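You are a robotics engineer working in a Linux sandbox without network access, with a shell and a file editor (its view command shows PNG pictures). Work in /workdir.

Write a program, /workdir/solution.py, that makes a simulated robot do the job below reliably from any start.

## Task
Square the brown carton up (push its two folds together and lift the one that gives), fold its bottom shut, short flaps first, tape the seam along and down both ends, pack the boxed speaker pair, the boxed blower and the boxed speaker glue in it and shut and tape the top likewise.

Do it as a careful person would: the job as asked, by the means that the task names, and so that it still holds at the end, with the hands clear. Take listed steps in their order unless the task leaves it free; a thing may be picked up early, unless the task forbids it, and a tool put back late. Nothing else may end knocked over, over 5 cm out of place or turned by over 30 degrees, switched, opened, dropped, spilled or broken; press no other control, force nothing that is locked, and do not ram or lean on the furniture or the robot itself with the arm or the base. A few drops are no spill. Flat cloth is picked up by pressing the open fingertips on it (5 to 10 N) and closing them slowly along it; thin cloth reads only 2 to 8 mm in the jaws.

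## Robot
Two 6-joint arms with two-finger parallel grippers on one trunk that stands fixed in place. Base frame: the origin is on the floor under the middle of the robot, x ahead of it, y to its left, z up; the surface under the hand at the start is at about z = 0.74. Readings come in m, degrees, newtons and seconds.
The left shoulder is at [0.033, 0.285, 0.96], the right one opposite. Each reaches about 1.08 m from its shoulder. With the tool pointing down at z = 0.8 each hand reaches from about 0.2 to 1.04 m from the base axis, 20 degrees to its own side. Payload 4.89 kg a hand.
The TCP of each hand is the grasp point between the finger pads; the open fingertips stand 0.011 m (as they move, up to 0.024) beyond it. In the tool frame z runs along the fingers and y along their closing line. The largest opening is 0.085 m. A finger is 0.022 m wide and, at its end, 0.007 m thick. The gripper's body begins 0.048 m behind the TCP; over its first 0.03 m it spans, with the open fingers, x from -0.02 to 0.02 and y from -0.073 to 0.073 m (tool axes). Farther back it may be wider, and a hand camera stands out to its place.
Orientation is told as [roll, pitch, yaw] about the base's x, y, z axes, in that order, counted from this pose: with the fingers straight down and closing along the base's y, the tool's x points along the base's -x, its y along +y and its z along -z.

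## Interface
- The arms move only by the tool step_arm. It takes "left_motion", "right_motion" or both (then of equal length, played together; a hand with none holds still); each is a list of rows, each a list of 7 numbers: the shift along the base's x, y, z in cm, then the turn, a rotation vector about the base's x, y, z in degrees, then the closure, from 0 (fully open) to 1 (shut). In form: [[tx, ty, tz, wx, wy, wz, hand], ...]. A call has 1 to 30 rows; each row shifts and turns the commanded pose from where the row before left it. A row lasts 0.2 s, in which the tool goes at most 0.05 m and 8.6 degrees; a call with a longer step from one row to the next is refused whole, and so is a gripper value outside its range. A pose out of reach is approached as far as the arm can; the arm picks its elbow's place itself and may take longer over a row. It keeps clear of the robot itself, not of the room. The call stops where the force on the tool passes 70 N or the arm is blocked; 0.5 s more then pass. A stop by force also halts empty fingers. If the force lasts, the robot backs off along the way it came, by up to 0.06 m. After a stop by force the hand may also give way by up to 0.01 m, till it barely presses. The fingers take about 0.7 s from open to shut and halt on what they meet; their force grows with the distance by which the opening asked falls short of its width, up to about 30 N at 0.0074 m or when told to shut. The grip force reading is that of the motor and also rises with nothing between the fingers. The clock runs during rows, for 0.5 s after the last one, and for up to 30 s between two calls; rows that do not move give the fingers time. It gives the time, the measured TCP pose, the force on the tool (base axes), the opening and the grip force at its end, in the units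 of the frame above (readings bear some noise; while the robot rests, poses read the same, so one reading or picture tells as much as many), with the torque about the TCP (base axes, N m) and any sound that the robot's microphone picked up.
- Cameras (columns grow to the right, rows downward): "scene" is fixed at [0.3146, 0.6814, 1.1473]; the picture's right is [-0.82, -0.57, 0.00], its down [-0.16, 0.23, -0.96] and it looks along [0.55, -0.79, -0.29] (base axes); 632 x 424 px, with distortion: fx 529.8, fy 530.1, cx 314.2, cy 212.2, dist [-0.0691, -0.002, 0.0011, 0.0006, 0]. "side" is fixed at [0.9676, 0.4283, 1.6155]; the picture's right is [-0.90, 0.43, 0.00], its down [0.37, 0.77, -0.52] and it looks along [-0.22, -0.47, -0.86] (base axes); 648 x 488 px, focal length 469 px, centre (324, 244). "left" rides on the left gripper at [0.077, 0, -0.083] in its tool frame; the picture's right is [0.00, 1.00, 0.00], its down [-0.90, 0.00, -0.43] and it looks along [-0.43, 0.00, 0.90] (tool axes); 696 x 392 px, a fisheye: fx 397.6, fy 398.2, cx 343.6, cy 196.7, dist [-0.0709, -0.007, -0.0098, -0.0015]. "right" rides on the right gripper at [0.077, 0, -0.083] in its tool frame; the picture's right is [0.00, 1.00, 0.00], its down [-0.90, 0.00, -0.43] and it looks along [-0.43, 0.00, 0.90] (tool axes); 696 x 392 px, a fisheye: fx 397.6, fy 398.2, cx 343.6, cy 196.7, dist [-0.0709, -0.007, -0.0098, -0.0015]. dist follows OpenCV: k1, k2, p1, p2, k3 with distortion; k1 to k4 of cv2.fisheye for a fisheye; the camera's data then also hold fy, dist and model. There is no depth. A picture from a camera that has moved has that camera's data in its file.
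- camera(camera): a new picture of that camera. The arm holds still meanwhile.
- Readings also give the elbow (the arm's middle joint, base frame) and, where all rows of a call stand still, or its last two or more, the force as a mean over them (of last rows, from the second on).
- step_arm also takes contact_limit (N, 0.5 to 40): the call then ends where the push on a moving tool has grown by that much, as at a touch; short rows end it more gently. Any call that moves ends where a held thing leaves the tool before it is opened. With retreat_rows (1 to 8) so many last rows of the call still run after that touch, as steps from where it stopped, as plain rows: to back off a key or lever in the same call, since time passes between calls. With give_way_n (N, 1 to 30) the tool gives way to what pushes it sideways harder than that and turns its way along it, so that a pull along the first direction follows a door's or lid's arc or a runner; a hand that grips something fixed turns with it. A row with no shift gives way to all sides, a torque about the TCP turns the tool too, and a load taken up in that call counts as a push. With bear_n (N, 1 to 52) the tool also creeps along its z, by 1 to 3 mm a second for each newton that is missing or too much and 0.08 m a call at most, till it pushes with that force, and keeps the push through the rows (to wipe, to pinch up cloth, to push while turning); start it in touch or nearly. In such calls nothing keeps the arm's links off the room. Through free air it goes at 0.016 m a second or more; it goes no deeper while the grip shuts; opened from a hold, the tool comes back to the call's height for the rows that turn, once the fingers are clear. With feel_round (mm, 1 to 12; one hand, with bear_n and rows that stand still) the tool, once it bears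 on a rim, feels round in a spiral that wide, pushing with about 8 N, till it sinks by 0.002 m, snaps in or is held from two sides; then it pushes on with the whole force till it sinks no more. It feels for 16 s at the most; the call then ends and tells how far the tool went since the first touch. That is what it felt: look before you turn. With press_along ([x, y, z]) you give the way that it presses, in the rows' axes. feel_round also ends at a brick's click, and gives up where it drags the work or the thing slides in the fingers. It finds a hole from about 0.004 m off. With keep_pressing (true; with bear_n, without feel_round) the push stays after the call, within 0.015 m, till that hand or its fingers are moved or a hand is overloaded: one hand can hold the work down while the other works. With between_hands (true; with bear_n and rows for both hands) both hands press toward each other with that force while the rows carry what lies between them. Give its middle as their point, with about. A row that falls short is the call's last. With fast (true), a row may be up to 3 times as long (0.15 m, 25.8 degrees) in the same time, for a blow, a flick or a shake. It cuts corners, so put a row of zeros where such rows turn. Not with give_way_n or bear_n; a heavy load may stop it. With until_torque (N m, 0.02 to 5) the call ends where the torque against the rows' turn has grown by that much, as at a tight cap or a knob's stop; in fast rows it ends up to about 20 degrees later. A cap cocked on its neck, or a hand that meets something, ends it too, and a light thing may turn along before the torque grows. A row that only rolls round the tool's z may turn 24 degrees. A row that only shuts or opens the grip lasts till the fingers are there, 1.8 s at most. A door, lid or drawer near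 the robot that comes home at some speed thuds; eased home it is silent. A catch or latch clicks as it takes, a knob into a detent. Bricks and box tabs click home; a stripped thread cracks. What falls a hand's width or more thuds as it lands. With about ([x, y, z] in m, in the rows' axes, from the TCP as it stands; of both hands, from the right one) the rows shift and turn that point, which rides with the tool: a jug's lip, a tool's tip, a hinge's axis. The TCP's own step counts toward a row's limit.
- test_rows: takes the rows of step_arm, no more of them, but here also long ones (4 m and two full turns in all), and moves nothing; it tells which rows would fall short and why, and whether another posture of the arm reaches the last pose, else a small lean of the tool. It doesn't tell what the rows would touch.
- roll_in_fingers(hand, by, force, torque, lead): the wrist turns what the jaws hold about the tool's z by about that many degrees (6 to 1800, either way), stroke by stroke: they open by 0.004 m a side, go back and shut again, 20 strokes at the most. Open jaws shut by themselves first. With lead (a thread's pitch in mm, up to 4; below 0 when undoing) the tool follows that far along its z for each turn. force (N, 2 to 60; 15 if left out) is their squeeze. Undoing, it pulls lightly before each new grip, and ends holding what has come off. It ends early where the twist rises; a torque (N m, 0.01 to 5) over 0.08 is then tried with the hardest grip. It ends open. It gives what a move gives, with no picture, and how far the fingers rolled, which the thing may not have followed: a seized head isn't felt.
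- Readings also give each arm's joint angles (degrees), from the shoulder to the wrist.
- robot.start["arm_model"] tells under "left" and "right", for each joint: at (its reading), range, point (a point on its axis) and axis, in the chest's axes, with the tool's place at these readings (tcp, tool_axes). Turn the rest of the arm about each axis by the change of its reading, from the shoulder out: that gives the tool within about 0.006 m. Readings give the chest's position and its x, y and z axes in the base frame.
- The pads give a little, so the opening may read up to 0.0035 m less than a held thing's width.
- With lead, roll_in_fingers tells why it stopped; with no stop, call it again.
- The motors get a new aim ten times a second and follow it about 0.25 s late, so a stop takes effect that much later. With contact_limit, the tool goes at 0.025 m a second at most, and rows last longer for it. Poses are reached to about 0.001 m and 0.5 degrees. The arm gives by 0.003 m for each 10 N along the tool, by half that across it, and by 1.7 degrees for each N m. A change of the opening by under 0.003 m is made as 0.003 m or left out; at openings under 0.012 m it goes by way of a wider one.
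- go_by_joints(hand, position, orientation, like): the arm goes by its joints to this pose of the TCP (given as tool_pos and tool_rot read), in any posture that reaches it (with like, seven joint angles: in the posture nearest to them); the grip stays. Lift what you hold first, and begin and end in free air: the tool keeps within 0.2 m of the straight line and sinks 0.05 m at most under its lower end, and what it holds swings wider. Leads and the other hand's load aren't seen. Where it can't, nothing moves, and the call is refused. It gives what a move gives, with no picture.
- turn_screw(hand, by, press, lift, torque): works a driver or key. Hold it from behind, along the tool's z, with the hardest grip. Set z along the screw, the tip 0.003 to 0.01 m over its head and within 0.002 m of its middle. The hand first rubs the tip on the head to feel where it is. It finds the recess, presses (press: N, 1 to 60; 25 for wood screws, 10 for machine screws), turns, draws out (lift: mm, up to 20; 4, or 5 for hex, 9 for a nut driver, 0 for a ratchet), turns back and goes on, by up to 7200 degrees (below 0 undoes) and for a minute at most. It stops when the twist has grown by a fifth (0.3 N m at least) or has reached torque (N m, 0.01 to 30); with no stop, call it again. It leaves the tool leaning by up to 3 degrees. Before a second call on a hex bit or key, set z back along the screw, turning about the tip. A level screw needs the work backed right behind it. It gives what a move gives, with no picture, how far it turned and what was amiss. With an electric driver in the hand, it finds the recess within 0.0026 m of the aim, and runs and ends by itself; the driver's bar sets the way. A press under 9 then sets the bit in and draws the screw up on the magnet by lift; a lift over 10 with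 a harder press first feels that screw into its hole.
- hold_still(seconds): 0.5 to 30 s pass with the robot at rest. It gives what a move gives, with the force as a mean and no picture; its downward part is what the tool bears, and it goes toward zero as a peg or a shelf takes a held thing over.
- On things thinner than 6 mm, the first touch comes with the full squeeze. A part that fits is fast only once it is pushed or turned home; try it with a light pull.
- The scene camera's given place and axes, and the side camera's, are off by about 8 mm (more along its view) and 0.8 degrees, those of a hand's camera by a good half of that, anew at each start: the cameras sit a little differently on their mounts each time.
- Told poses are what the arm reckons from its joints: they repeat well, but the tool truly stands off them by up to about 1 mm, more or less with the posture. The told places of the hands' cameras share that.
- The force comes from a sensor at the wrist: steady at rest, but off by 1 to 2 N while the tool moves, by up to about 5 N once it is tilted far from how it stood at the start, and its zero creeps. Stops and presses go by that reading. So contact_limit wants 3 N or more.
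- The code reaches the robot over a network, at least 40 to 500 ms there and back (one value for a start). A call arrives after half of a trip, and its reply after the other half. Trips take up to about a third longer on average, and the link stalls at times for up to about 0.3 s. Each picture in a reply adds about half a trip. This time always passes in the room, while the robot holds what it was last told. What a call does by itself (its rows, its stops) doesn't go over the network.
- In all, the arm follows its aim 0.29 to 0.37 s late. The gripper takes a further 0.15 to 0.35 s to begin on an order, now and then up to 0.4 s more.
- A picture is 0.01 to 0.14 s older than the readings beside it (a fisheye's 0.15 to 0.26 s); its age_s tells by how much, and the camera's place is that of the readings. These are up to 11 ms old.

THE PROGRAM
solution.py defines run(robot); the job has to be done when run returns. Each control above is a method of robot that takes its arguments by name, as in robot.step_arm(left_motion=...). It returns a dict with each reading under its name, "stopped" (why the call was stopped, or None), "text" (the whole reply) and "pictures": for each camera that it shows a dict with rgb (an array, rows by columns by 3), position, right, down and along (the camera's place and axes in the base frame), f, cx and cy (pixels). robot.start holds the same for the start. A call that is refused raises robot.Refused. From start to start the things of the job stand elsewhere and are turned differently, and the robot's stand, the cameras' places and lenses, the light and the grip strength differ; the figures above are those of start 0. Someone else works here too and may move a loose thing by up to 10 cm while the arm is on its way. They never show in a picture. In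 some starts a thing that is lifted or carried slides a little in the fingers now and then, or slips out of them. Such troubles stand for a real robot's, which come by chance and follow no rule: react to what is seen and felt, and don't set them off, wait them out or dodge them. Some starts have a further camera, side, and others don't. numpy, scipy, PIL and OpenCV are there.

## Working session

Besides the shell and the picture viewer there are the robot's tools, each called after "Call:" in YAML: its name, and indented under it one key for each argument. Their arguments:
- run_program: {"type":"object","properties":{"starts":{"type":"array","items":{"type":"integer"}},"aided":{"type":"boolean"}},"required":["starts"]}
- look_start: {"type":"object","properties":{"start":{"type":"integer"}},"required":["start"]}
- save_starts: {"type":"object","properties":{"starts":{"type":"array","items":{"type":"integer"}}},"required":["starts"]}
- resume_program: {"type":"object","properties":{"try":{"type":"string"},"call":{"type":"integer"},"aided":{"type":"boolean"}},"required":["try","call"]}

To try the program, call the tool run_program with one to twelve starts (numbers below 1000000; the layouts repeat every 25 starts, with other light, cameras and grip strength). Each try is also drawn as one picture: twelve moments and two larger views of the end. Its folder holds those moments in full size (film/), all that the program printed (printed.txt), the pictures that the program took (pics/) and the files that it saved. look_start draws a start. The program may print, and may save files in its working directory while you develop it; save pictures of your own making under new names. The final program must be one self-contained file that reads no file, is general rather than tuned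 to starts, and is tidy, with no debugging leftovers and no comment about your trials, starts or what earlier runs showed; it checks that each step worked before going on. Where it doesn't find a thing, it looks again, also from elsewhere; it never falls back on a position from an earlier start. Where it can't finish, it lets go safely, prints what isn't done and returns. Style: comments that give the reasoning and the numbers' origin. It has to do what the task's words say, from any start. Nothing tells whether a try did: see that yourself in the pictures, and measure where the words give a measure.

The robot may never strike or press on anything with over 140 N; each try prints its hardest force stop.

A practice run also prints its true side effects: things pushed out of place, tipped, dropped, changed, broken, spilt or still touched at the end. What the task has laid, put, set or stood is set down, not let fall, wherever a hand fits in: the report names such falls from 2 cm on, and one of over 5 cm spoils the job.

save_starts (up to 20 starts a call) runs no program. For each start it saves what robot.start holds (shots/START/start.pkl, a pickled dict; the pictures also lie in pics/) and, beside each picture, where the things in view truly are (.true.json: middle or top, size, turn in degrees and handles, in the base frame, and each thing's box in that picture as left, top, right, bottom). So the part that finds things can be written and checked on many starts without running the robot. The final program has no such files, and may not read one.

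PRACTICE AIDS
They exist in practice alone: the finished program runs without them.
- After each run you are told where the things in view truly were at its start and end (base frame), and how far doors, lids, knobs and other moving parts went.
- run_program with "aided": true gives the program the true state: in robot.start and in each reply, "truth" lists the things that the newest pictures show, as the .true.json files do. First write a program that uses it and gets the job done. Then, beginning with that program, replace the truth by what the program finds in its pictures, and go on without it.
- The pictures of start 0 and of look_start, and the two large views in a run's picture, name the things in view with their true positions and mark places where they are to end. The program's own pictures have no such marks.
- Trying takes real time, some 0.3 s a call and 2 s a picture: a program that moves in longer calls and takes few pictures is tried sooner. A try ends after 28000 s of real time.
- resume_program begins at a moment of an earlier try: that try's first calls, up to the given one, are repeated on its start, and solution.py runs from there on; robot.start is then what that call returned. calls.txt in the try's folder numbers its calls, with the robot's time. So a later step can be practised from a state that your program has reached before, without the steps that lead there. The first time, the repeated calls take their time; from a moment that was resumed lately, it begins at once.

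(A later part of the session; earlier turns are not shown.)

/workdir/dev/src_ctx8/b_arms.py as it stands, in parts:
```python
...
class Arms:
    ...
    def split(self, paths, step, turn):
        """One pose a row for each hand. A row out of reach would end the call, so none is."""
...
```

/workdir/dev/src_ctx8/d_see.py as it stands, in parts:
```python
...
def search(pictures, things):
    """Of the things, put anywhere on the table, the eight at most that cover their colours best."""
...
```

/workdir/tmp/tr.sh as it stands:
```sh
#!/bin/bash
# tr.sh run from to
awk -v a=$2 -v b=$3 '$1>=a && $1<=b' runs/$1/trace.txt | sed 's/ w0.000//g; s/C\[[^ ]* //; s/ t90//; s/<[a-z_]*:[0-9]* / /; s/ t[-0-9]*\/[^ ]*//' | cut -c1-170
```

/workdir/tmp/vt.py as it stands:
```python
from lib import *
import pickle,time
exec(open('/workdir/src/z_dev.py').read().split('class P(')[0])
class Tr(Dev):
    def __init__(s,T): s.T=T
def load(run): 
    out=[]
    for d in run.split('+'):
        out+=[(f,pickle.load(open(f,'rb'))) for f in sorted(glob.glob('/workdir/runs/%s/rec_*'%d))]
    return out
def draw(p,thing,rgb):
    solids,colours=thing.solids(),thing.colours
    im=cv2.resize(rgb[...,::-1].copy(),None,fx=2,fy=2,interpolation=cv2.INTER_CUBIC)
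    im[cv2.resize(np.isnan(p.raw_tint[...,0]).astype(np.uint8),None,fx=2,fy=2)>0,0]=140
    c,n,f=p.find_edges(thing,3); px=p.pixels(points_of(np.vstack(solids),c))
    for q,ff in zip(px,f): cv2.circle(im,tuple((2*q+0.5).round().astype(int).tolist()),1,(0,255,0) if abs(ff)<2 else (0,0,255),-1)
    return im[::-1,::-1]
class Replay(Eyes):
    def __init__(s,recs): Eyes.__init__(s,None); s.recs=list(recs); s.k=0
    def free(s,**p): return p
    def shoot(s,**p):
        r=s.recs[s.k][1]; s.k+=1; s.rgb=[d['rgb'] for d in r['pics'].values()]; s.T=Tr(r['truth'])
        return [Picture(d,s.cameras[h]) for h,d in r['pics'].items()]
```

Call:
run_program:
  starts: [27,47,34,39,40,33]
  aided: true

```text
start 27: the program ran to its end; ended at 1235 s after 559 calls; force stops 0; side effects: none; picture: runs/064_start27/film.png
truly, at the start (base frame, m): brown carton middle [0.795, -0.145, 0.742], turned -98.0 degrees; boxed speaker pair middle [0.913, 0.156, 0.755], turned -106.0 degrees; brown carton inside top [0.751, -0.138, 0.818], turned -98.0 degrees; boxed blower middle [0.92, 0.013, 0.755], turned -94.0 degrees; boxed speaker glue middle [0.774, 0.155, 0.758], turned -168.0 degrees; brown carton back bottom flap middle [0.686, -0.28, 0.751], turned to 0.0 degrees (shut 90.0, open 0.0); brown carton right bottom flap middle [0.685, -0.315, 0.744], turned to -0.0 degrees (shut 90.0, open 0.0); brown carton back wall middle [0.774, -0.293, 0.751], turned to 178.0 degrees (shut 90.0, open 0.0); brown carton right wall middle [0.769, -0.328, 0.744], turned to 2.0 degrees (shut 90.0, open 0.0); brown carton front bottom flap middle [0.708, -0.132, 0.742], turned to 0.0 degrees (shut 90.0, open 0.0); brown carton left bottom flap middle [0.716,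 -0.098, 0.748], turned to 0.0 degrees (shut 90.0, open 0.0); brown carton right top flap middle [0.853, -0.34, 0.744], turned to -0.0 degrees (shut 90.0, open 0.0); brown carton back top flap middle [0.862, -0.306, 0.751], turned to 0.0 degrees (shut 90.0, open 0.0); brown carton left wall middle [0.8, -0.11, 0.748], turned to 2.0 degrees (shut 90.0, open 0.0)
truly, at the end (base frame, m): brown carton middle [0.718, -0.138, 0.792], turned 157.0 degrees; boxed speaker pair middle [0.765, -0.075, 0.762], turned -23.0 degrees; brown carton inside top [0.748, -0.067, 0.748], turned 157.0 degrees; boxed blower middle [0.749, -0.069, 0.792], turned -23.0 degrees; boxed speaker glue middle [0.813, -0.095, 0.795], turned 157.0 degrees; brown carton right top flap middle [0.678, -0.036, 0.838], turned to 91.5 degrees (shut 90.0, open 0.0); brown carton back top flap middle [0.757, -0.029, 0.843], turned to 90.3 degrees (shut 90.0, open 0.0); brown carton right wall middle [0.642, -0.022, 0.792], turned to 87.5 degrees (shut 90.0, open 0.0); brown carton front top flap middle [0.733, -0.103, 0.843], turned to 90.2 degrees (shut 90.0, open 0.0); brown carton back wall middle [0.772, 0.006, 0.792], turned to 92.5 degrees (shut 90.0, open 0.0); brown carton left top flap middle [0.812, -0.096, 0.839], turned to 90.0 degrees (shut 90.0, open 0.0); brown carton back bottom flap middle [0.757, -0.029, 0.742], turned to 90.0 degrees (shut 90.0, open 0.0); brown carton front bottom flap middle [0.733, -0.103, 0.742], turned to 90.0 degrees (shut 90.0, open 0.0); brown carton left wall middle [0.848, -0.11, 0.792], turned to 87.5 degrees (shut 90.0, open 0.0); brown carton left bottom flap middle [0.812, -0.096, 0.745], turned to 89.7 degrees (shut 90.0, open 0.0)
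truly, parts that move: brown carton back bottom flap turns from 90 (shut) to 0 (open) degrees: 0 at the start, -1 to 90.4 on the way, 90 at the end; brown carton right bottom flap turns from 90 (shut) to 0 (open) degrees: -0 at the start, -0 to 100.4 on the way, 89.7 at the end; brown carton back wall turns from 90 (shut) to 0 (open) degrees: 178 at the start, 45 to 178 on the way, 92.5 at the end; brown carton right wall turns from 90 (shut) to 0 (open) degrees: 2 at the start, 2 to 135 on the way, 87.5 at the end; brown carton front bottom flap turns from 90 (shut) to 0 (open) degrees: 0 at the start, -1.5 to 90.3 on the way, 90 at the end; brown carton left bottom flap turns from 90 (shut) to 0 (open) degrees: 0 at the start, 0 to 163.1 on the way, 89.7 at the end; brown carton right top flap turns from 90 (shut) to 0 (open) degrees: -0 at the start, -0 to 163.4 on the way, 91.5 at the end; brown carton back top flap turns from 90 (shut) to 0 (open) degrees: 0 at the start, 0 to 90.4 on the way, 90.3 at the end
[22] table (0 0.650 0.390) C (0.813 -0.036 -8.3) G (0.887 -0.635 -10.3)
[381] grip speaker glue (-0.005 0.000 0.048 13.7) was (-0.005 0.000 0.031 15)
[381] at stow:1820 C[0.722,-0.132,0.792] y157 t90 a88 b90/90/90/90 t0/0/1/0
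Trouble: the speaker glue has slipped in the fingers
[479] grip tape gun (-0.053 -0.018 0.027 37.5) was (-0.054 -0.018 0.028 33) true (-0.053 -0.017 0.028 37.5)
[559] 0@0 1@22 2@80 3@122 4@146 5@154 6@188 7@281 8@315 9@423 10@431 11@468 DONE t=1234 C[0.718,-0.138,0.792] y157 t90 a88 b90/90/90/90 t90/90/90/92

start 47: the program ran to its end; ended at 1151 s after 634 calls; force stops 0; side effects: none; picture: runs/064_start47/film.png
truly, at the start (base frame, m): brown carton middle [0.845, -0.125, 0.742], turned -90.0 degrees; boxed speaker pair middle [0.694, 0.143, 0.755], turned -72.0 degrees; brown carton inside top [0.8, -0.125, 0.818], turned -90.0 degrees; boxed blower middle [1.044, 0.07, 0.755], turned -53.0 degrees; boxed speaker glue middle [0.785, 0.039, 0.758], turned 177.0 degrees; brown carton back bottom flap middle [0.756, -0.275, 0.751], turned to 0.0 degrees (shut 90.0, open 0.0); brown carton right bottom flap middle [0.76, -0.31, 0.744], turned to -0.0 degrees (shut 90.0, open 0.0); brown carton front bottom flap middle [0.756, -0.125, 0.742], turned to 0.0 degrees (shut 90.0, open 0.0); brown carton back wall middle [0.845, -0.275, 0.751], turned to 178.0 degrees (shut 90.0, open 0.0); brown carton left bottom flap middle [0.76, -0.09, 0.748], turned to 0.0 degrees (shut 90.0, open 0.0); brown carton right wall middle [0.845, -0.31, 0.744], turned to 2.0 degrees (shut 90.0, open 0.0); brown carton left wall middle [0.845, -0.09, 0.748], turned to 2.0 degrees (shut 90.0, open 0.0)
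truly, at the end (base frame, m): brown carton middle [0.712, -0.13, 0.792], turned 162.0 degrees; boxed speaker pair middle [0.756, -0.064, 0.762], turned -18.0 degrees; brown carton inside top [0.736, -0.057, 0.748], turned 162.0 degrees; boxed blower middle [0.742, -0.059, 0.792], turned -18.0 degrees; boxed speaker glue middle [0.809, -0.081, 0.795], turned 162.0 degrees; brown carton right top flap middle [0.668, -0.037, 0.839], turned to 90.0 degrees (shut 90.0, open 0.0); brown carton right wall middle [0.632, -0.023, 0.792], turned to 92.1 degrees (shut 90.0, open 0.0); brown carton back top flap middle [0.753, -0.022, 0.843], turned to 90.3 degrees (shut 90.0, open 0.0); brown carton front top flap middle [0.724, -0.094, 0.843], turned to 90.2 degrees (shut 90.0, open 0.0); brown carton back wall middle [0.765, 0.014, 0.792], turned to 87.9 degrees (shut 90.0, open 0.0); brown carton right bottom flap middle [0.668, -0.037, 0.745], turned to 89.7 degrees (shut 90.0, open 0.0); brown carton left top flap middle [0.809, -0.08, 0.839], turned to 90.0 degrees (shut 90.0, open 0.0); brown carton back bottom flap middle [0.753, -0.022, 0.742], turned to 90.0 degrees (shut 90.0, open 0.0); brown carton front bottom flap middle [0.724, -0.094, 0.742], turned to 90.0 degrees (shut 90.0, open 0.0); brown carton left wall middle [0.845, -0.093, 0.792], turned to 92.1 degrees (shut 90.0, open 0.0); brown carton left bottom flap middle [0.809, -0.08, 0.745], turned to 89.7 degrees (shut 90.0, open 0.0)
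truly, parts that move: brown carton back bottom flap turns from 90 (shut) to 0 (open) degrees: 0 at the start, -0.5 to 90.3 on the way, 90 at the end; brown carton right bottom flap turns from 90 (shut) to 0 (open) degrees: -0 at the start, -0 to 99 on the way, 89.7 at the end; brown carton front bottom flap turns from 90 (shut) to 0 (open) degrees: 0 at the start, -0.9 to 90.3 on the way, 90 at the end; brown carton back wall turns from 90 (shut) to 0 (open) degrees: 178 at the start, 45 to 178 on the way, 87.9 at the end; brown carton left bottom flap turns from 90 (shut) to 0 (open) degrees: 0 at the start, 0 to 162.9 on the way, 89.7 at the end; brown carton right wall turns from 90 (shut) to 0 (open) degrees: 2 at the start, 2 to 135 on the way, 92.1 at the end; brown carton left wall turns from 90 (shut) to 0 (open) degrees: 2 at the start, 2 to 135 on the way, 92.1 at the end; brown carton right top flap turns from 90 (shut) to 0 (open) degrees: -0 at the start, -0 to 162.5 on the way, 90 at the end
[22] table (0 0.640 0.440) C (0.845 -0.015 -0.079) G (0.858 -0.544 10.4)
[44] find speaker pair (speaker pair (0.695 0.062 -70.5)) calls 6 GUESS (0.720 0.230 -72.1)
[216] grip tape gun (-0.055 -0.018 0.026 39.5) was (-0.054 -0.018 0.028 33) true (-0.055 -0.017 0.025 40.0)
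No tape yet on the seam and the far end
[308] grip tape gun (-0.054 -0.018 0.050 36.2) was (-0.054 -0.018 0.028 33) true (-0.055 -0.017 0.050 36.2)
[435] grip speaker pair (0.002 0.000 0.037 -0.401) was (0.000 0.000 0.029 0)
[553] grip tape gun (-0.056 -0.018 0.027 40.7) was (-0.054 -0.018 0.028 33) true (-0.056 -0.018 0.026 40.8)
[634] 0@0 1@22 2@98 3@138 4@163 5@171 6@205 7@388 8@418 9@500 10@508 11@542 DONE t=1151 C[0.712,-0.13,0.792] y162 t90 a92 b90/90/90/90 t90/90/90/90

start 34: the program ran to its end; ended at 1213 s after 545 calls; force stops 0; side effects: none; picture: runs/064_start34/film.png
truly, at the start (base frame, m): brown carton middle [0.842, -0.074, 0.742], turned -116.0 degrees; boxed speaker pair middle [0.95, 0.233, 0.755], turned -80.0 degrees; brown carton inside top [0.802, -0.055, 0.818], turned -116.0 degrees; boxed blower middle [0.799, 0.193, 0.755], turned -79.0 degrees; boxed speaker glue middle [0.652, 0.038, 0.758], turned -104.0 degrees; brown carton right bottom flap middle [0.684, -0.202, 0.744], turned to -0.0 degrees (shut 90.0, open 0.0); brown carton back bottom flap middle [0.696, -0.169, 0.751], turned to 0.0 degrees (shut 90.0, open 0.0); brown carton back wall middle [0.776, -0.209, 0.751], turned to 178.0 degrees (shut 90.0, open 0.0); brown carton back top flap middle [0.855, -0.248, 0.751], turned to 0.0 degrees (shut 90.0, open 0.0); brown carton front bottom flap middle [0.763, -0.035, 0.742], turned to 0.0 degrees (shut 90.0, open 0.0); brown carton left bottom flap middle [0.782, -0.005, 0.748], turned to 0.0 degrees (shut 90.0, open 0.0); brown carton left wall middle [0.858, -0.043, 0.748], turned to 2.0 degrees (shut 90.0, open 0.0); brown carton front top flap middle [0.922, -0.114, 0.742], turned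 to 0.0 degrees (shut 90.0, open 0.0); brown carton left top flap middle [0.934, -0.081, 0.748], turned to 0.0 degrees (shut 90.0, open 0.0)
truly, at the end (base frame, m): brown carton middle [0.665, -0.135, 0.792], turned 157.0 degrees; boxed speaker pair middle [0.71, -0.069, 0.762], turned -23.0 degrees; brown carton inside top [0.695, -0.065, 0.748], turned 157.0 degrees; boxed blower middle [0.694, -0.064, 0.792], turned -23.0 degrees; boxed speaker glue middle [0.762, -0.09, 0.795], turned -113.0 degrees; brown carton right top flap middle [0.625, -0.033, 0.839], turned to 90.0 degrees (shut 90.0, open 0.0); brown carton right wall middle [0.589, -0.02, 0.792], turned to 87.4 degrees (shut 90.0, open 0.0); brown carton back top flap middle [0.704, -0.027, 0.843], turned to 90.3 degrees (shut 90.0, open 0.0); brown carton front top flap middle [0.68, -0.1, 0.843], turned to 90.1 degrees (shut 90.0, open 0.0); brown carton back wall middle [0.719, 0.009, 0.792], turned to 92.6 degrees (shut 90.0, open 0.0); brown carton left top flap middle [0.759, -0.093, 0.839], turned to 90.0 degrees (shut 90.0, open 0.0); brown carton back bottom flap middle [0.704, -0.027, 0.742], turned to 90.0 degrees (shut 90.0, open 0.0); brown carton front bottom flap middle [0.68, -0.1, 0.742], turned to 90.0 degrees (shut 90.0, open 0.0); brown carton left wall middle [0.795, -0.107, 0.792], turned to 87.4 degrees (shut 90.0, open 0.0); brown carton left bottom flap middle [0.759, -0.093, 0.745], turned to 89.7 degrees (shut 90.0, open 0.0)
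truly, parts that move: brown carton right bottom flap turns from 90 (shut) to 0 (open) degrees: -0 at the start, -0 to 99.3 on the way, 89.7 at the end; brown carton back bottom flap turns from 90 (shut) to 0 (open) degrees: 0 at the start, -0.3 to 90.4 on the way, 90 at the end; brown carton back wall turns from 90 (shut) to 0 (open) degrees: 178 at the start, 45 to 178 on the way, 92.6 at the end; brown carton back top flap turns from 90 (shut) to 0 (open) degrees: 0 at the start, 0 to 90.3 on the way, 90.3 at the end; brown carton front bottom flap turns from 90 (shut) to 0 (open) degrees: 0 at the start, 0 to 90.3 on the way, 90 at the end; brown carton left bottom flap turns from 90 (shut) to 0 (open) degrees: 0 at the start, -0.1 to 162.7 on the way, 89.7 at the end; brown carton left wall turns from 90 (shut) to 0 (open) degrees: 2 at the start, 2 to 135 on the way, 87.4 at the end; brown carton front top flap turns from 90 (shut) to 0 (open) degrees: 0 at the start, 0 to 90.3 on the way, 90.1 at the end
[22] table (0 0.600 0.440) C (0.891 0.026 -26.1) G (0.919 -0.549 -1.8) tape gun OFF (0.512 3.9 0.239)
[78] find carton (lying (0.820 -0.068 -33.5) 2.0 (0.128 -0.163 -0.083 0.117)) calls 4 GUESS (0.782 -0.069 -26.2)
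[192] grip tape gun (-0.058 -0.018 0.028 40.3) was (-0.054 -0.018 0.028 33) true (-0.056 -0.017 0.026 40.4)
[257] at put_back:1356 carry:1341 one:251 C[0.665,-0.124,0.866] y-19 t90 a87 b90/90/90/91 t1/0/2/0
Trouble: what the right hand held has slipped out
[269] gun 0.90 -0.38 h-44 r0 p0 n 6
[334] find speaker glue (speaker glue (0.660 0.187 -13.9)) calls 3 OFF (-3.6 0.863 0.092)
[360] find speaker glue (speaker glue (0.661 0.187 -13.6)) calls 3 OFF (-3.4 1.089 0.391)
[462] grip tape gun (-0.056 -0.018 0.028 40.4) was (-0.054 -0.018 0.028 33) true (-0.055 -0.018 0.026 40.1)
[466] find carton (upright (0.690 -0.059 -22.4) 92.5 (51.3 84.4 54.0 89.9)) calls 3 OFF (-2.5 4.0 0.583)
[545] 0@0 1@22 2@63 3@113 4@139 5@147 6@181 7@292 8@325 9@407 10@415 11@451 DONE t=1213 C[0.665,-0.135,0.792] y157 t90 a87 b90/90/90/90 t90/90/90/90

start 39: the program ran to its end; ended at 1011 s after 515 calls; force stops 0; side effects: none; picture: runs/064_start39/film.png
truly, at the start (base frame, m): brown carton middle [0.777, -0.089, 0.742], turned -97.0 degrees; boxed speaker pair middle [0.946, 0.258, 0.755], turned -33.0 degrees; brown carton inside top [0.732, -0.084, 0.818], turned -97.0 degrees; boxed blower middle [0.923, 0.076, 0.755], turned -134.0 degrees; boxed speaker glue middle [0.666, 0.205, 0.758], turned 80.0 degrees; brown carton back bottom flap middle [0.671, -0.228, 0.751], turned to 0.0 degrees (shut 90.0, open 0.0); brown carton right bottom flap middle [0.671, -0.263, 0.744], turned to -0.0 degrees (shut 90.0, open 0.0); brown carton back wall middle [0.76, -0.238, 0.751], turned to 178.0 degrees (shut 90.0, open 0.0); brown carton back top flap middle [0.848, -0.248, 0.751], turned to 0.0 degrees (shut 90.0, open 0.0); brown carton front bottom flap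 middle [0.688, -0.079, 0.742], turned to 0.0 degrees (shut 90.0, open 0.0); red tape gun middle [0.843, -0.444, 0.769], turned 20.0 degrees; brown carton left bottom flap middle [0.696, -0.045, 0.748], turned to 0.0 degrees (shut 90.0, open 0.0); brown carton left wall middle [0.781, -0.054, 0.748], turned to 2.0 degrees (shut 90.0, open 0.0); brown carton front top flap middle [0.865, -0.099, 0.742], turned to 0.0 degrees (shut 90.0, open 0.0); brown carton left top flap middle [0.865, -0.064, 0.748], turned to 0.0 degrees (shut 90.0, open 0.0)
truly, at the end (base frame, m): brown carton middle [0.668, -0.138, 0.792], turned 157.0 degrees; boxed speaker pair middle [0.711, -0.075, 0.762], turned -22.0 degrees; brown carton inside top [0.698, -0.067, 0.748], turned 157.0 degrees; boxed blower middle [0.699, -0.07, 0.792], turned 157.0 degrees; boxed speaker glue middle [0.763, -0.095, 0.795], turned 67.0 degrees; brown carton right top flap middle [0.628, -0.036, 0.839], turned to 90.0 degrees (shut 90.0, open 0.0); brown carton right wall middle [0.592, -0.023, 0.792], turned to 87.5 degrees (shut 90.0, open 0.0); brown carton back top flap middle [0.707, -0.029, 0.843], turned to 90.3 degrees (shut 90.0, open 0.0); brown carton front top flap middle [0.683, -0.103, 0.843], turned to 90.1 degrees (shut 90.0, open 0.0); brown carton back wall middle [0.722, 0.006, 0.792], turned to 92.5 degrees (shut 90.0, open 0.0); brown carton left top flap middle [0.762, -0.096, 0.839], turned to 90.0 degrees (shut 90.0, open 0.0); brown carton back bottom flap middle [0.707, -0.029, 0.742], turned to 90.0 degrees (shut 90.0, open 0.0); brown carton front bottom flap middle [0.683, -0.103, 0.742], turned to 90.0 degrees (shut 90.0, open 0.0); brown carton left wall middle [0.798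, -0.109, 0.792], turned to 87.5 degrees (shut 90.0, open 0.0); brown carton left bottom flap middle [0.762, -0.096, 0.745], turned to 89.7 degrees (shut 90.0, open 0.0); red tape gun middle [0.85, -0.445, 0.769], turned 20.0 degrees
truly, parts that move: brown carton back bottom flap turns from 90 (shut) to 0 (open) degrees: 0 at the start, -0.7 to 90.3 on the way, 90 at the end; brown carton right bottom flap turns from 90 (shut) to 0 (open) degrees: -0 at the start, -0.1 to 98.2 on the way, 89.7 at the end; brown carton back wall turns from 90 (shut) to 0 (open) degrees: 178 at the start, 45 to 178 on the way, 92.5 at the end; brown carton back top flap turns from 90 (shut) to 0 (open) degrees: 0 at the start, 0 to 90.3 on the way, 90.3 at the end; brown carton front bottom flap turns from 90 (shut) to 0 (open) degrees: 0 at the start, -1.1 to 90.3 on the way, 90 at the end; brown carton left bottom flap turns from 90 (shut) to 0 (open) degrees: 0 at the start, 0 to 163 on the way, 89.7 at the end; brown carton left wall turns from 90 (shut) to 0 (open) degrees: 2 at the start, 2 to 135 on the way, 87.5 at the end; brown carton front top flap turns from 90 (shut) to 0 (open) degrees: 0 at the start, 0 to 90.3 on the way, 90.1 at the end
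[22] table (0 0.600 0.480) C (0.789 0.018 -6.6) G (0.842 -0.444 20.2)
[188] grip tape gun (-0.055 -0.018 0.024 39.8) was (-0.054 -0.018 0.028 33) true (-0.057 -0.017 0.025 40.0)
[436] grip tape gun (-0.054 -0.018 0.025 39.8) was (-0.054 -0.018 0.028 33) true (-0.056 -0.018 0.025 39.8)
[515] 0@0 1@22 2@63 3@111 4@135 5@143 6@177 7@264 8@298 9@380 10@388 11@425 DONE t=1011 C[0.668,-0.138,0.792] y157 t90 a88 b90/90/90/90 t90/90/90/90

start 40: the program ran to its end; ended at 1072 s after 574 calls; force stops 0; side effects: none; picture: runs/064_start40/film.png
truly, at the start (base frame, m): brown carton middle [0.806, -0.23, 0.742], turned -70.0 degrees; boxed speaker pair middle [0.879, 0.196, 0.755], turned -34.0 degrees; brown carton inside top [0.764, -0.245, 0.818], turned -70.0 degrees; boxed blower middle [0.714, 0.029, 0.755], turned -89.0 degrees; boxed speaker glue middle [0.866, 0.059, 0.758], turned -107.0 degrees; brown carton back bottom flap middle [0.773, -0.401, 0.751], turned to 0.0 degrees (shut 90.0, open 0.0); brown carton front bottom flap middle [0.722, -0.26, 0.742], turned to 0.0 degrees (shut 90.0, open 0.0); brown carton left bottom flap middle [0.714, -0.225, 0.748], turned to 0.0 degrees (shut 90.0, open 0.0); brown carton back wall middle [0.856, -0.371, 0.751], turned to 178.0 degrees (shut 90.0, open 0.0); brown carton left wall middle [0.794, -0.197, 0.748], turned to 2.0 degrees (shut 90.0, open 0.0)
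truly, at the end (base frame, m): brown carton middle [0.708, -0.138, 0.792], turned 157.0 degrees; boxed speaker pair middle [0.75, -0.073, 0.762], turned -23.0 degrees; brown carton inside top [0.738, -0.067, 0.748], turned 157.0 degrees; boxed blower middle [0.74, -0.067, 0.792], turned -22.0 degrees; boxed speaker glue middle [0.801, -0.093, 0.795], turned -112.0 degrees; brown carton right top flap middle [0.667, -0.036, 0.839], turned to 90.0 degrees (shut 90.0, open 0.0); brown carton right wall middle [0.632, -0.023, 0.792], turned to 87.5 degrees (shut 90.0, open 0.0); brown carton back top flap middle [0.747, -0.029, 0.843], turned to 90.3 degrees (shut 90.0, open 0.0); brown carton front top flap middle [0.723, -0.103, 0.843], turned to 90.2 degrees (shut 90.0, open 0.0); brown carton back wall middle [0.761, 0.006, 0.792], turned to 92.5 degrees (shut 90.0, open 0.0); brown carton left top flap middle [0.802, -0.095, 0.839], turned to 90.0 degrees (shut 90.0, open 0.0); brown carton back bottom flap middle [0.747, -0.029, 0.742], turned to 90.0 degrees (shut 90.0, open 0.0); brown carton front bottom flap middle [0.723, -0.103, 0.742], turned to 90.0 degrees (shut 90.0, open 0.0); brown carton left wall middle [0.838, -0.108, 0.792], turned to 87.5 degrees (shut 90.0, open 0.0); brown carton left bottom flap middle [0.802, -0.095, 0.745], turned to 89.7 degrees (shut 90.0, open 0.0)
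truly, parts that move: brown carton back bottom flap turns from 90 (shut) to 0 (open) degrees: 0 at the start, -0.5 to 90.5 on the way, 90 at the end; brown carton front bottom flap turns from 90 (shut) to 0 (open) degrees: 0 at the start, -0.9 to 90.3 on the way, 90 at the end; brown carton left bottom flap turns from 90 (shut) to 0 (open) degrees: 0 at the start, -0.2 to 164.1 on the way, 89.7 at the end; brown carton back wall turns from 90 (shut) to 0 (open) degrees: 178 at the start, 45 to 178 on the way, 92.5 at the end; brown carton left wall turns from 90 (shut) to 0 (open) degrees: 2 at the start, 2 to 135 on the way, 87.5 at the end; brown carton back top flap turns from 90 (shut) to 0 (open) degrees: 0 at the start, 0 to 90.3 on the way, 90.3 at the end; brown carton left top flap turns from 90 (shut) to 0 (open) degrees: 0 at the start, 0 to 96.6 on the way, 90 at the end; brown carton front top flap turns from 90 (shut) to 0 (open) degrees: 0 at the start, 0 to 90.3 on the way, 90.2 at the end
[33] find blower (blower (0.716 0.029 91.9)) calls 11 GUESS (0 0 0)
[33] table (0 0.640 0.390) C (0.769 -0.128 19.8) G (0.869 -0.577 12.6)
[221] grip tape gun (-0.053 -0.018 0.026 40.8) was (-0.054 -0.018 0.028 33) true (-0.053 -0.018 0.026 41.0)
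[381] grip blower (0.013 0.000 0.029 -5.3) was (0.012 0.000 0.028 0)
[399] at stow:1816 pick_box:1332 C[0.712,-0.133,0.792] y158 t90 a88 b90/90/90/90 t1/0/1/0
Trouble: the speaker glue is not between the fingers
[414] find speaker glue (speaker glue (0.754 0.237 72.8)) calls 6 GUESS (0.792 0.188 73.5)
[495] grip tape gun (-0.056 -0.018 0.025 40.1) was (-0.054 -0.018 0.028 33) true (-0.057 -0.017 0.026 40.5)
[574] 0@0 1@33 2@90 3@140 4@164 5@172 6@210 7@305 8@338 9@438 10@446 11@484 DONE t=1072 C[0.708,-0.138,0.792] y157 t90 a88 b90/90/90/90 t90/90/90/90

start 33: the program ran to its end; ended at 959 s after 519 calls; force stops 0; side effects: none; picture: runs/064_start33/film.png
truly, at the start (base frame, m): brown carton middle [0.771, -0.078, 0.742], turned -86.0 degrees; boxed speaker pair middle [1.045, 0.13, 0.755], turned 149.0 degrees; brown carton inside top [0.726, -0.081, 0.818], turned -86.0 degrees; boxed blower middle [0.877, 0.277, 0.755], turned 63.0 degrees; boxed speaker glue middle [0.913, 0.061, 0.758], turned -64.0 degrees; brown carton back bottom flap middle [0.692, -0.234, 0.751], turned to 0.0 degrees (shut 90.0, open 0.0); brown carton right bottom flap middle [0.698, -0.268, 0.744], turned to -0.0 degrees (shut 90.0, open 0.0); brown carton front bottom flap middle [0.682, -0.084, 0.742], turned to 0.0 degrees (shut 90.0, open 0.0); brown carton left bottom flap middle [0.684, -0.049, 0.748], turned to 0.0 degrees (shut 90.0, open 0.0); brown carton back wall middle [0.78, -0.228, 0.751], turned to 178.0 degrees (shut 90.0, open 0.0); brown carton right wall middle [0.783, -0.263, 0.744], turned to 2.0 degrees (shut 90.0, open 0.0); brown carton left wall middle [0.768, -0.043, 0.748], turned to 2.0 degrees (shut 90.0, open 0.0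); brown carton back top flap middle [0.869, -0.222, 0.751], turned to 0.0 degrees (shut 90.0, open 0.0); brown carton right top flap middle [0.867, -0.257, 0.744], turned to -0.0 degrees (shut 90.0, open 0.0); brown carton front top flap middle [0.859, -0.072, 0.742], turned to 0.0 degrees (shut 90.0, open 0.0); brown carton left top flap middle [0.853, -0.038, 0.748], turned to 0.0 degrees (shut 90.0, open 0.0)
truly, at the end (base frame, m): brown carton middle [0.705, -0.137, 0.792], turned 156.0 degrees; boxed speaker pair middle [0.749, -0.074, 0.762], turned 156.0 degrees; brown carton inside top [0.736, -0.067, 0.748], turned 156.0 degrees; boxed blower middle [0.735, -0.069, 0.792], turned -24.0 degrees; boxed speaker glue middle [0.798, -0.096, 0.795], turned -24.0 degrees; brown carton right top flap middle [0.666, -0.035, 0.839], turned to 90.7 degrees (shut 90.0, open 0.0); brown carton right wall middle [0.631, -0.021, 0.792], turned to 87.4 degrees (shut 90.0, open 0.0); brown carton back top flap middle [0.746, -0.029, 0.843], turned to 90.3 degrees (shut 90.0, open 0.0); brown carton front top flap middle [0.721, -0.102, 0.843], turned to 90.2 degrees (shut 90.0, open 0.0); brown carton back wall middle [0.761, 0.006, 0.792], turned to 92.6 degrees (shut 90.0, open 0.0); brown carton right bottom flap middle [0.666, -0.035, 0.745], turned to 89.7 degrees (shut 90.0, open 0.0); brown carton left top flap middle [0.8, -0.097, 0.839], turned to 90.0 degrees (shut 90.0, open 0.0); brown carton back bottom flap middle [0.746, -0.029, 0.742], turned to 90.0 degrees (shut 90.0, open 0.0); brown carton front bottom flap middle [0.721, -0.102, 0.742], turned to 90.0 degrees (shut 90.0, open 0.0); brown carton left wall middle [0.836, -0.111, 0.792], turned to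 87.4 degrees (shut 90.0, open 0.0); brown carton left bottom flap middle [0.8, -0.097, 0.745], turned to 89.7 degrees (shut 90.0, open 0.0)
truly, parts that move: brown carton back bottom flap turns from 90 (shut) to 0 (open) degrees: 0 at the start, -0.9 to 90.3 on the way, 90 at the end; brown carton right bottom flap turns from 90 (shut) to 0 (open) degrees: -0 at the start, -0 to 98.8 on the way, 89.7 at the end; brown carton front bottom flap turns from 90 (shut) to 0 (open) degrees: 0 at the start, -1.5 to 90.3 on the way, 90 at the end; brown carton left bottom flap turns from 90 (shut) to 0 (open) degrees: 0 at the start, 0 to 163.9 on the way, 89.7 at the end; brown carton back wall turns from 90 (shut) to 0 (open) degrees: 178 at the start, 45 to 178 on the way, 92.6 at the end; brown carton right wall turns from 90 (shut) to 0 (open) degrees: 2 at the start, 2 to 135 on the way, 87.4 at the end; brown carton left wall turns from 90 (shut) to 0 (open) degrees: 2 at the start, 2 to 135 on the way, 87.4 at the end; brown carton back top flap turns from 90 (shut) to 0 (open) degrees: 0 at the start, 0 to 90.3 on the way, 90.3 at the end
[22] table (0 0.640 0.490) C (0.763 0.030 3.6) G (0.835 -0.547 11.0)
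[183] grip tape gun (-0.054 -0.018 0.026 38.7) was (-0.054 -0.018 0.028 33) true (-0.056 -0.019 0.026 39.4)
[339] grip blower None was (0.012 0.000 0.028 0)
[342] grip blower (0.011 0.000 0.032 -1.094) was (0.012 0.000 0.028 0)
[437] grip tape gun (-0.054 -0.018 0.026 40.8) was (-0.054 -0.018 0.028 33) true (-0.057 -0.019 0.027 41.1)
[519] 0@0 1@22 2@66 3@106 4@131 5@139 6@172 7@264 8@296 9@381 10@389 11@426 DONE t=959 C[0.705,-0.137,0.792] y156 t90 a87 b90/90/90/90 t90/90/90/91
```

```bash
cd /workdir && cat tmp/recs.py; cat tmp/t4.py | head -40; ls runs/064_start47/rec_*bare*; bash tmp/tr.sh 064_start47 205 300 | cut -c1-140
```

```text
"""recs.py out cols scale pattern... : sheet of the pictures in records"""
import sys,glob,pickle,cv2,numpy as np
out,cols,sc=sys.argv[1],int(sys.argv[2]),float(sys.argv[3]); ims=[]
for pat in sys.argv[4:]:
  for f in sorted(glob.glob('/workdir/runs/'+pat)):
    r=pickle.load(open(f,'rb'))
    for h,p in r['pics'].items():
        im=cv2.resize(p['rgb'][::-1,::-1,::-1].copy(),None,fx=sc,fy=sc,interpolation=cv2.INTER_AREA)
        cv2.putText(im,f.split('/')[-2][:3]+f.split('rec')[-1][:-4]+' '+h[0],(2,12),0,0.4,(0,255,255),1); ims.append(im)
while len(ims)%cols: ims.append(ims[0]*0)
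cv2.imwrite(out,np.vstack([np.hstack(ims[i:i+cols]) for i in range(0,len(ims),cols)]))
from vt import *
import sys
ims=[]
for run in sys.argv[1:]:
    recs=load(run); E=Replay(recs); E.survey()
    for k,(f,r) in enumerate(recs):
        if r['tag']!='bare_parts': continue
        E.k=k; P=E.shoot(); c=E.T.carton('upended' if E.T.T['brown carton']['centre'][2]>0.83 else 'upright',-22)
        for p,rgb,s in zip(P,E.rgb,(-1,1)):
            pts=np.array([[c.at(s*(END+0.0015)+y*cos(c.corner),y,z) for y in np.arange(-0.05,0.05,0.0005)] for z in np.arange(0.01,-0.115,-0.0005)])
            im=np.nan_to_num(p.sample(rgb[...,::-1].astype(np.float32),p.pixels(pts))); im=np.clip(im*130/im.mean(),0,255).astype(np.uint8)
            for z in range(0,111,10): cv2.line(im,(0,20+2*z),(12 if z%50 else 30,20+2*z),(255,255,255),1)
            cv2.putText(im,f[-20:-15]+(' near' if s<0 else ' far'),(40,12),0,0.45,(255,255,0),1); ims.append(im)
while len(ims)%8: ims.append(ims[0]*0)
out=np.vstack([np.hstack(ims[i:i+8]) for i in range(0,len(ims),8)])
cv2.imwrite('s.png',out)
runs/064_start47/rec_0296_bare_parts.pkl
runs/064_start47/rec_0387_bare_parts.pkl
runs/064_start47/rec_0633_bare_parts.pkl
206 shoot:921<shoot2:1907 R p[0.753,-0.526,1.032] F[0,0,0] w0.085 y-19 a88 b50/89/53/89  
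209 grip_handle:1374 R p[0.782,-0.576,0.809] F[-1,1,-1] w0.048 y-19 a88 b50/89/53/89  
210 grip_handle:1375 R p[0.809,-0.572,0.767] F[-2,1,-1] w0.048 y-19 a88 b50/89/53/89  
211 grip_handle:1377 R p[0.809,-0.571,0.767] F[-2,0,-1] w0.022 y-19 a88 b50/89/53/89  
212 grip_handle:1381 R p[0.809,-0.571,0.796] F[-1,0,-6] w0.022 y-19 a88 b50/89/53/89  
213 take_gun:1386 R p[0.809,-0.571,0.967] F[0,1,-5] w0.022 y-19 a88 b50/89/53/89  
214 shoot:921<shoot2:1907 L p[0.712,-0.153,1.139] F[0,-1,1] w0.085 R p[0.661,-0.399,1.019] F[0,1,-5] w0.022 y-19 a88 b50/89/53/89  
217 gun_grip:1019 L p[0.659,0.15,1.151] F[0,-1,0] w0.085 o[-1,0,-5] y-19 a88 b50/89/53/89  
218 shoot:921<shoot2:1907 L p[0.662,0.16,1.148] F[-1,-1,1] w0.085 o[0,0,-5] y-19 a88 b50/89/53/89  
221 hold_down:1431 L p[0.677,-0.038,1.007] F[-2,1,0] w0.080 o[-1,1,-5] y-19 a88 b50/89/53/89  
222 hold_down:1433 L p[0.678,-0.038,0.942] F[-1,0,9] w0.082 o[-1,0,-5] y-19 a87 b77/89/78/89  
223 press:333 L p[0.678,-0.038,0.938] F[-2,1,10] w0.082 o[-1,0,-5] y-19 a87 b82/90/83/90  
224 press:333 L p[0.678,-0.038,0.935] F[-1,0,11] w0.082 o[-1,0,-5] y-19 a87 b87/90/88/90  
225 press:333 L p[0.678,-0.038,0.932] F[-1,0,17] w0.083 o[-1,0,-5] y-19 a87 b90/90/90/90  
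226 press:333 L p[0.678,-0.038,0.932] F[0,1,19] w0.083 o[-1,0,-5] y-19 a87 b90/90/90/90  
227 tape_seam:1447 R p[0.912,-0.112,1.065] F[-3,-1,-6] w0.022 o[0,1,19] y-19 a87 b90/90/90/90  
229 roll:1443 R p[0.891,-0.106,1.065] F[1,-2,-6] w0.022 o[-1,1,19] y-19 a87 b90/90/90/90  
230 press:333 R p[0.889,-0.105,1.066] F[2,-1,-5] w0.022 o[-2,1,19] y-18 a87 b90/90/90/90  
231 press:333 R p[0.886,-0.104,1.067] F[3,-2,-6] w0.022 o[-4,2,19] y-18 a87 b90/90/90/90  
232 roll:1443 R p[0.887,-0.104,1.079] F[2,-3,-7] w0.022 o[-4,2,19] y-18 a87 b90/90/90/90  
233 roll:1443 R p[0.887,-0.104,1.093] F[2,-2,-7] w0.022 o[-4,2,19] y-18 a87 b90/90/90/90  
234 roll:1443 R p[0.887,-0.104,1.106] F[2,-2,-7] w0.022 o[-5,3,19] y-18 a87 b90/90/90/90  
235 roll:1443 R p[0.886,-0.103,1.117] F[-1,-1,-5] w0.022 o[-2,2,19] y-18 a87 b90/90/90/90  
236 roll:1443 R p[0.878,-0.101,1.123] F[-2,0,-1] w0.022 o[-2,2,19] y-18 a87 b90/90/90/90  
237 roll:1443 R p[0.868,-0.098,1.123] F[-2,0,0] w0.022 o[-1,2,19] y-18 a87 b90/90/90/90  
238 press:333 R p[0.868,-0.098,1.123] F[-2,0,2] w0.022 o[-1,2,19] y-18 a87 b90/90/90/90  
239 roll:1443 R p[0.823,-0.083,1.123] F[-2,-1,3] w0.022 o[-1,2,18] y-18 a87 b90/90/90/90  
240 press:333 R p[0.823,-0.083,1.123] F[-3,0,1] w0.022 o[-2,2,19] y-18 a87 b90/90/90/90  
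241 roll:1443 R p[0.785,-0.07,1.124] F[-3,0,0] w0.022 o[-1,2,19] y-18 a87 b90/90/90/90  
242 tape_seam:1461 L p[0.677,-0.038,0.945] F[-1,1,1] w0.086 o[-3,1,1] y-18 a87 b69/90/90/90  
243 tape_seam:1462 L p[0.677,-0.038,0.974] F[-1,1,-1] w0.085 o[-3,0,0] y-18 a87 b53/90/90/90  
244 hold_down:1431 L p[0.743,-0.0,0.948] F[2,-1,1] w0.080 o[-5,-1,0] y-18 a87 b53/90/90/90  
245 hold_down:1433 L p[0.743,-0.001,0.936] F[0,-2,2] w0.080 o[-4,0,0] y-18 a87 b53/90/90/90  
246 press:333 L p[0.742,-0.001,0.935] F[-1,-2,10] w0.081 o[-4,0,0] y-18 a87 b53/90/90/90  
247 press:333 L p[0.743,-0.001,0.935] F[-1,-2,16] w0.081 o[-4,0,-1] y-18 a87 b53/90/90/90  
248 press:333 L p[0.743,-0.0,0.934] F[-2,-2,20] w0.082 o[-4,0,-1] y-18 a87 b53/90/90/90  
249 roll:1443 R p[0.674,-0.034,1.126] F[-3,1,0] w0.022 o[-1,-1,20] y-18 a87 b53/90/90/90  
250 roll:1443 R p[0.574,-0.001,1.09] F[5,-3,-4] w0.023 o[-3,0,21] y-18 a87 b53/90/90/90  
251 press:333 R p[0.574,-0.001,1.09] F[3,-3,-2] w0.023 o[-3,0,21] y-18 a87 b53/90/90/90  
252 press:333 R p[0.573,-0.002,1.09] F[3,-3,0] w0.023 o[-2,0,20] y-18 a87 b53/90/90/90  
253 press:333 R p[0.573,-0.002,1.09] F[2,-3,1] w0.023 o[-2,0,20] y-18 a87 b53/90/90/90  
254 roll:1443 R p[0.507,0.022,1.046] F[-3,0,-1] w0.023 o[-2,0,20] y-18 a87 b51/90/90/90  
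255 press:333 R p[0.506,0.022,1.045] F[-4,0,0] w0.023 o[-2,0,20] y-18 a87 b51/90/90/90  
256 press:333 R p[0.506,0.021,1.045] F[-3,1,1] w0.023 o[-1,0,20] y-18 a87 b51/90/90/90  
257 roll:1443 R p[0.465,0.035,1.022] F[-3,1,-2] w0.023 o[-1,-1,20] y-18 a87 b51/90/90/90  
258 press:333 R p[0.465,0.036,1.02] F[-3,1,-2] w0.023 o[-2,-1,20] y-18 a87 b51/90/90/90  
259 press:333 R p[0.464,0.036,1.019] F[-4,1,0] w0.023 o[-1,0,20] y-18 a87 b51/90/90/90  
260 roll:1443 R p[0.449,0.041,1.017] F[-6,2,-2] w0.023 o[-1,-1,20] y-18 a87 b51/90/90/90  
261 roll:1443 R p[0.444,0.044,1.01] F[-4,1,-8] w0.022 o[-2,-1,20] y-18 a87 b51/90/90/90  
262 roll:1443 R p[0.441,0.044,1.009] F[-3,1,-8] w0.022 o[-1,-1,20] y-18 a87 b51/90/90/90  
264 roll:1443 R p[0.444,0.044,1.005] F[-4,2,-8] w0.022 o[-2,-1,20] y-18 a87 b51/90/90/90  
265 press:333 R p[0.447,0.043,1.004] F[-8,2,-8] w0.022 o[-1,-1,21] y-18 a88 b51/90/90/90  heard: rip
266 roll:1443 R p[0.447,0.042,0.995] F[-8,3,-7] w0.022 o[-1,-2,20] y-18 a89 b51/90/90/90  heard: rip
267 roll:1443 R p[0.447,0.042,0.987] F[-7,2,-6] w0.022 o[-2,-2,20] y-18 a89 b51/90/90/90  
268 press:333 R p[0.449,0.042,0.987] F[-8,3,-8] w0.022 o[-1,-2,20] y-18 a90 b51/90/90/90  
269 roll:1443 R p[0.449,0.041,0.983] F[-8,2,-7] w0.022 o[-1,-2,20] y-18 a90 b51/90/90/90  
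270 roll:1443 R p[0.449,0.041,0.979] F[-8,3,-6] w0.022 o[-1,-2,20] y-18 a90 b51/90/90/90  heard: rip
271 press:333 R p[0.45,0.041,0.979] F[-8,2,-7] w0.022 o[0,-2,19] y-18 a91 b51/90/90/90  
272 press:333 R p[0.452,0.04,0.979] F[-7,3,-8] w0.022 o[-1,-1,21] y-18 a92 b51/90/90/90  
273 press:333 R p[0.453,0.04,0.979] F[-9,3,-7] w0.022 o[0,-2,20] y-18 a92 b51/90/90/90  
274 roll:1443 R p[0.52,0.017,1.053] F[-4,1,-8] w0.022 o[0,-2,20] y-18 a92 b51/90/90/90  
275 roll:1443 R p[0.528,0.015,1.058] F[-7,2,-6] w0.022 o[0,-2,20] y-18 a92 b51/90/90/90  heard: snap
276 tape_seam:1489 R p[0.472,0.032,1.043] F[-4,0,-7] w0.022 o[0,-2,20] y-18 a92 b50/90/90/90  
277 tape_seam:1490 L p[0.743,0.0,0.948] F[0,-2,2] w0.085 o[-3,0,-7] y-18 a92 b50/89/53/89  
278 tape_seam:1491 L p[0.779,0.109,1.054] F[0,-3,1] w0.080 o[-4,1,-6] y-18 a92 b50/89/53/89  
279 tape_seam:1492 R p[0.705,-0.276,1.164] F[-4,0,-7] w0.022 o[1,-2,2] y-18 a92 b50/89/53/89  
280 carry:1341 R p[0.808,-0.573,0.934] F[-2,1,-6] w0.022 y-18 a92 b50/89/53/89  
281 put_back:1357 R p[0.809,-0.573,0.804] F[-2,1,-5] w0.022 y-18 a92 b50/89/53/89  
282 set_down:1346 R p[0.809,-0.573,0.771] F[-2,1,-4] w0.022 o[1,-2,2] y-18 a92 b50/89/53/89 stopped in row 10 (right hand): the force on the
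283 set_down:1350 R p[0.808,-0.572,0.771] F[-1,0,-1] w0.034 y-18 a92 b50/89/53/89  
284 set_down:1351 R p[0.783,-0.577,0.801] F[-1,1,-2] w0.034 y-18 a92 b50/89/53/89  
285 put_back:1359 R p[0.784,-0.577,0.941] F[-2,1,-2] w0.034 o[0,-2,2] y-18 a92 b50/89/53/89  
286 shoot:921<shoot2:1907 L p[0.663,0.159,1.122] F[0,0,0] w0.085 R p[0.565,-0.179,1.12] F[-1,0,-1] w0.085 y-18 a92 b50/89/53/89  
290 shoot:921<shoot2:1907 R p[0.754,-0.526,1.034] F[0,0,0] w0.085 y-18 a92 b50/89/53/89  
293 shoot:921<shoot2:1907 L p[0.586,0.053,1.11] F[-1,1,0] w0.085 R p[0.874,-0.237,1.016] F[-2,-1,-1] w0.085 y-18 a92 b50/89/53/89  
297 bare_parts:1042 R p[0.646,-0.325,1.118] F[0,-1,0] w0.085 y-18 a92 b50/89/53/89  
298 shoot:921<shoot2:1907 R p[0.754,-0.526,1.035] F[0,0,0] w0.085 y-18 a92 b50/89/53/89  
```

```bash
cd /workdir && cat > tmp/rips.py <<'E'
import sys,glob,re
for pat in sys.argv[1:]:
  for d in sorted(glob.glob('/workdir/runs/'+pat)):
    L=open(d+'/trace.txt').read().splitlines()
    for i,l in enumerate(L):
        if re.match(r'\d+ tape_seam:\d+<run_tape',l) and ' R p' in l and 'roll' in L[i+1] and 'hold_down' in L[i-1]:
            s=''; F0=re.search(r'F\[(.*?)\]',l)[1]; o0=re.search(r' o\[(.*?)\]',l)
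            for m in L[i+1:i+22]:
                if ' L p' in m: break
                k=m.split()[1][:4]; F=re.search(r'F\[(.*?)\]',m)[1].split(',')
                s+=' '+('|' if k=='roll' else '')+F[0]+'*'*m.count('rip')
            print(d[-11:],l.split()[0],F0,s)
E
python tmp/rips.py '064*' '052*'; cd tmp; python t4.py 064_start27 064_start47 064_start34 064_start39 064_start40 064_start33
```

```text
064_start27 210 1,1,-5  |3 6* 7 |6* 7 |7 |6* 8 |6* |6 |2 |2* |2**
064_start27 490 2,1,-4  |5 6* 7 |6* 7 |7 |7* |4* |2 |3 3 3* |3* |3*
064_start33 195 2,-1,-5  |6* 7 8 |7* |7 8 |8* |6* |2 |2 |2** |3*
064_start33 449 2,-1,-5  |6* 7 8 |7* 8 |8 |7* 10 |7* |3 |3* 3 |3* 2 |3*
064_start34 203 2,-1,-5  |6* 7 8 |6* 8 |7 |6* 9 |5* |2 |2 2 2 |2** |3*
064_start34 473 1,-1,-5  |4* 7 |6* 8 |6* 7 |7 |4* |2 |0 1* 1 1 |3* 3 |3* 3 3
064_start39 200 -2,-1,-1  |2* 3 4 |3* 3 |3 4 |3* |1* |3 |-1 |-1** |-1*
064_start39 448 -2,-1,-1  |1 2* 3 4 |3* |3 4 |3* |2* |0 |-2* -1 |0* |-1* -2
064_start40 233 -1,1,-6  |3 5* 6 |4* 6 |5 |5* |3* |0 |1 |0* 0* |1* 0
064_start40 507 0,0,-7  |5* 6 6 |6* 7 |6 |6* |3* |0 |0 1* |1* |1*
064_start47 227 -3,-1,-6  |1 2 3 |2 |2 |2 |-1 |-2 |-2 -2 |-2 -3 |-3
064_start47 319 -4,0,-7  |0* 0 3 |2* |2 |2* |0* |-4 |-4 -4* -3 |-4* -4 |-3*
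064_start47 564 -4,0,-6  |1* 2 |2* |2* |1 2 |0* |-4 |-4 -4 -4 |-4** |-3* -3 -4
052_start30 209 0,1,-6  |5 6* 6 6 |6* 7 |6 7 |6* |5* |4 |2 |2** |2*
052_start30 473 1,1,-4  |5* 6 7 |6* 7 |7 |6* 8 |5* |2 |2* 2 |3* |2*
052_start33 193 2,-1,-5  |5* 7 10 |8* |8 |7* |6* |2 |2 |3** |3*
052_start33 475 2,0,-5  |7* 8 |6* 8 9 |8 |8* |5* |2 |1* |2* |2*
052_start36 221 1,2,-4  |4* 6 7 |7* |6 7 |6* |5* |2 |2 |2** |2*
052_start36 472 0,0,-4  |5* 6 7 |6* 7 |7* |6 8 |4* |1 |1 1* 2 |2* 1 |2*
052_start39 206 -2,-2,-1  |0 2* 4 3 4 |3* 4 |4 |3* 5 |3* |4 |-1* |-1* |-1*
052_start39 302 -3,-1,-1  |2* 3 4 |3* 4 |3 4 |3* |2* |-2 |-2 |-2** |-1*
052_start41 209 -1,-1,-3  |4* |3* 5 |5 |4* 5 |3* |0 |0 |0** |0*
052_start41 460 -1,-2,-3  |4* 3 6 |5* |5 |5* |3* |0 |0* 0 |0* |0*
052_start42 212 2,3,0  |6* 8 |8* |7* 8 |8 |5* |2 |2 3 3 |3** |3* 2
052_start42 471 2,2,0  |7 8* |8* |7* 8 |8 |4* |3 |3 2 3 3 |3** |4*
052_start43 237 2,1,-3  |5 7* 8 |7* 9 |7 |7* |5* |3 |3 |3** |3*
052_start43 493 2,1,-3  |6* 7 |6* 8 |7* |7 |4* |2 |2 2 3 |2** |2* 3
052_start44 206 1,0,-4  |6* 7 |6* 7 |6 7 |6* |5* |1 |2 |2** 2 |2*
052_start44 467 1,0,-4  |5* 6 |6* 7 |6* |6 |3* |1 |1 1* 1 2 |2* |2*
```

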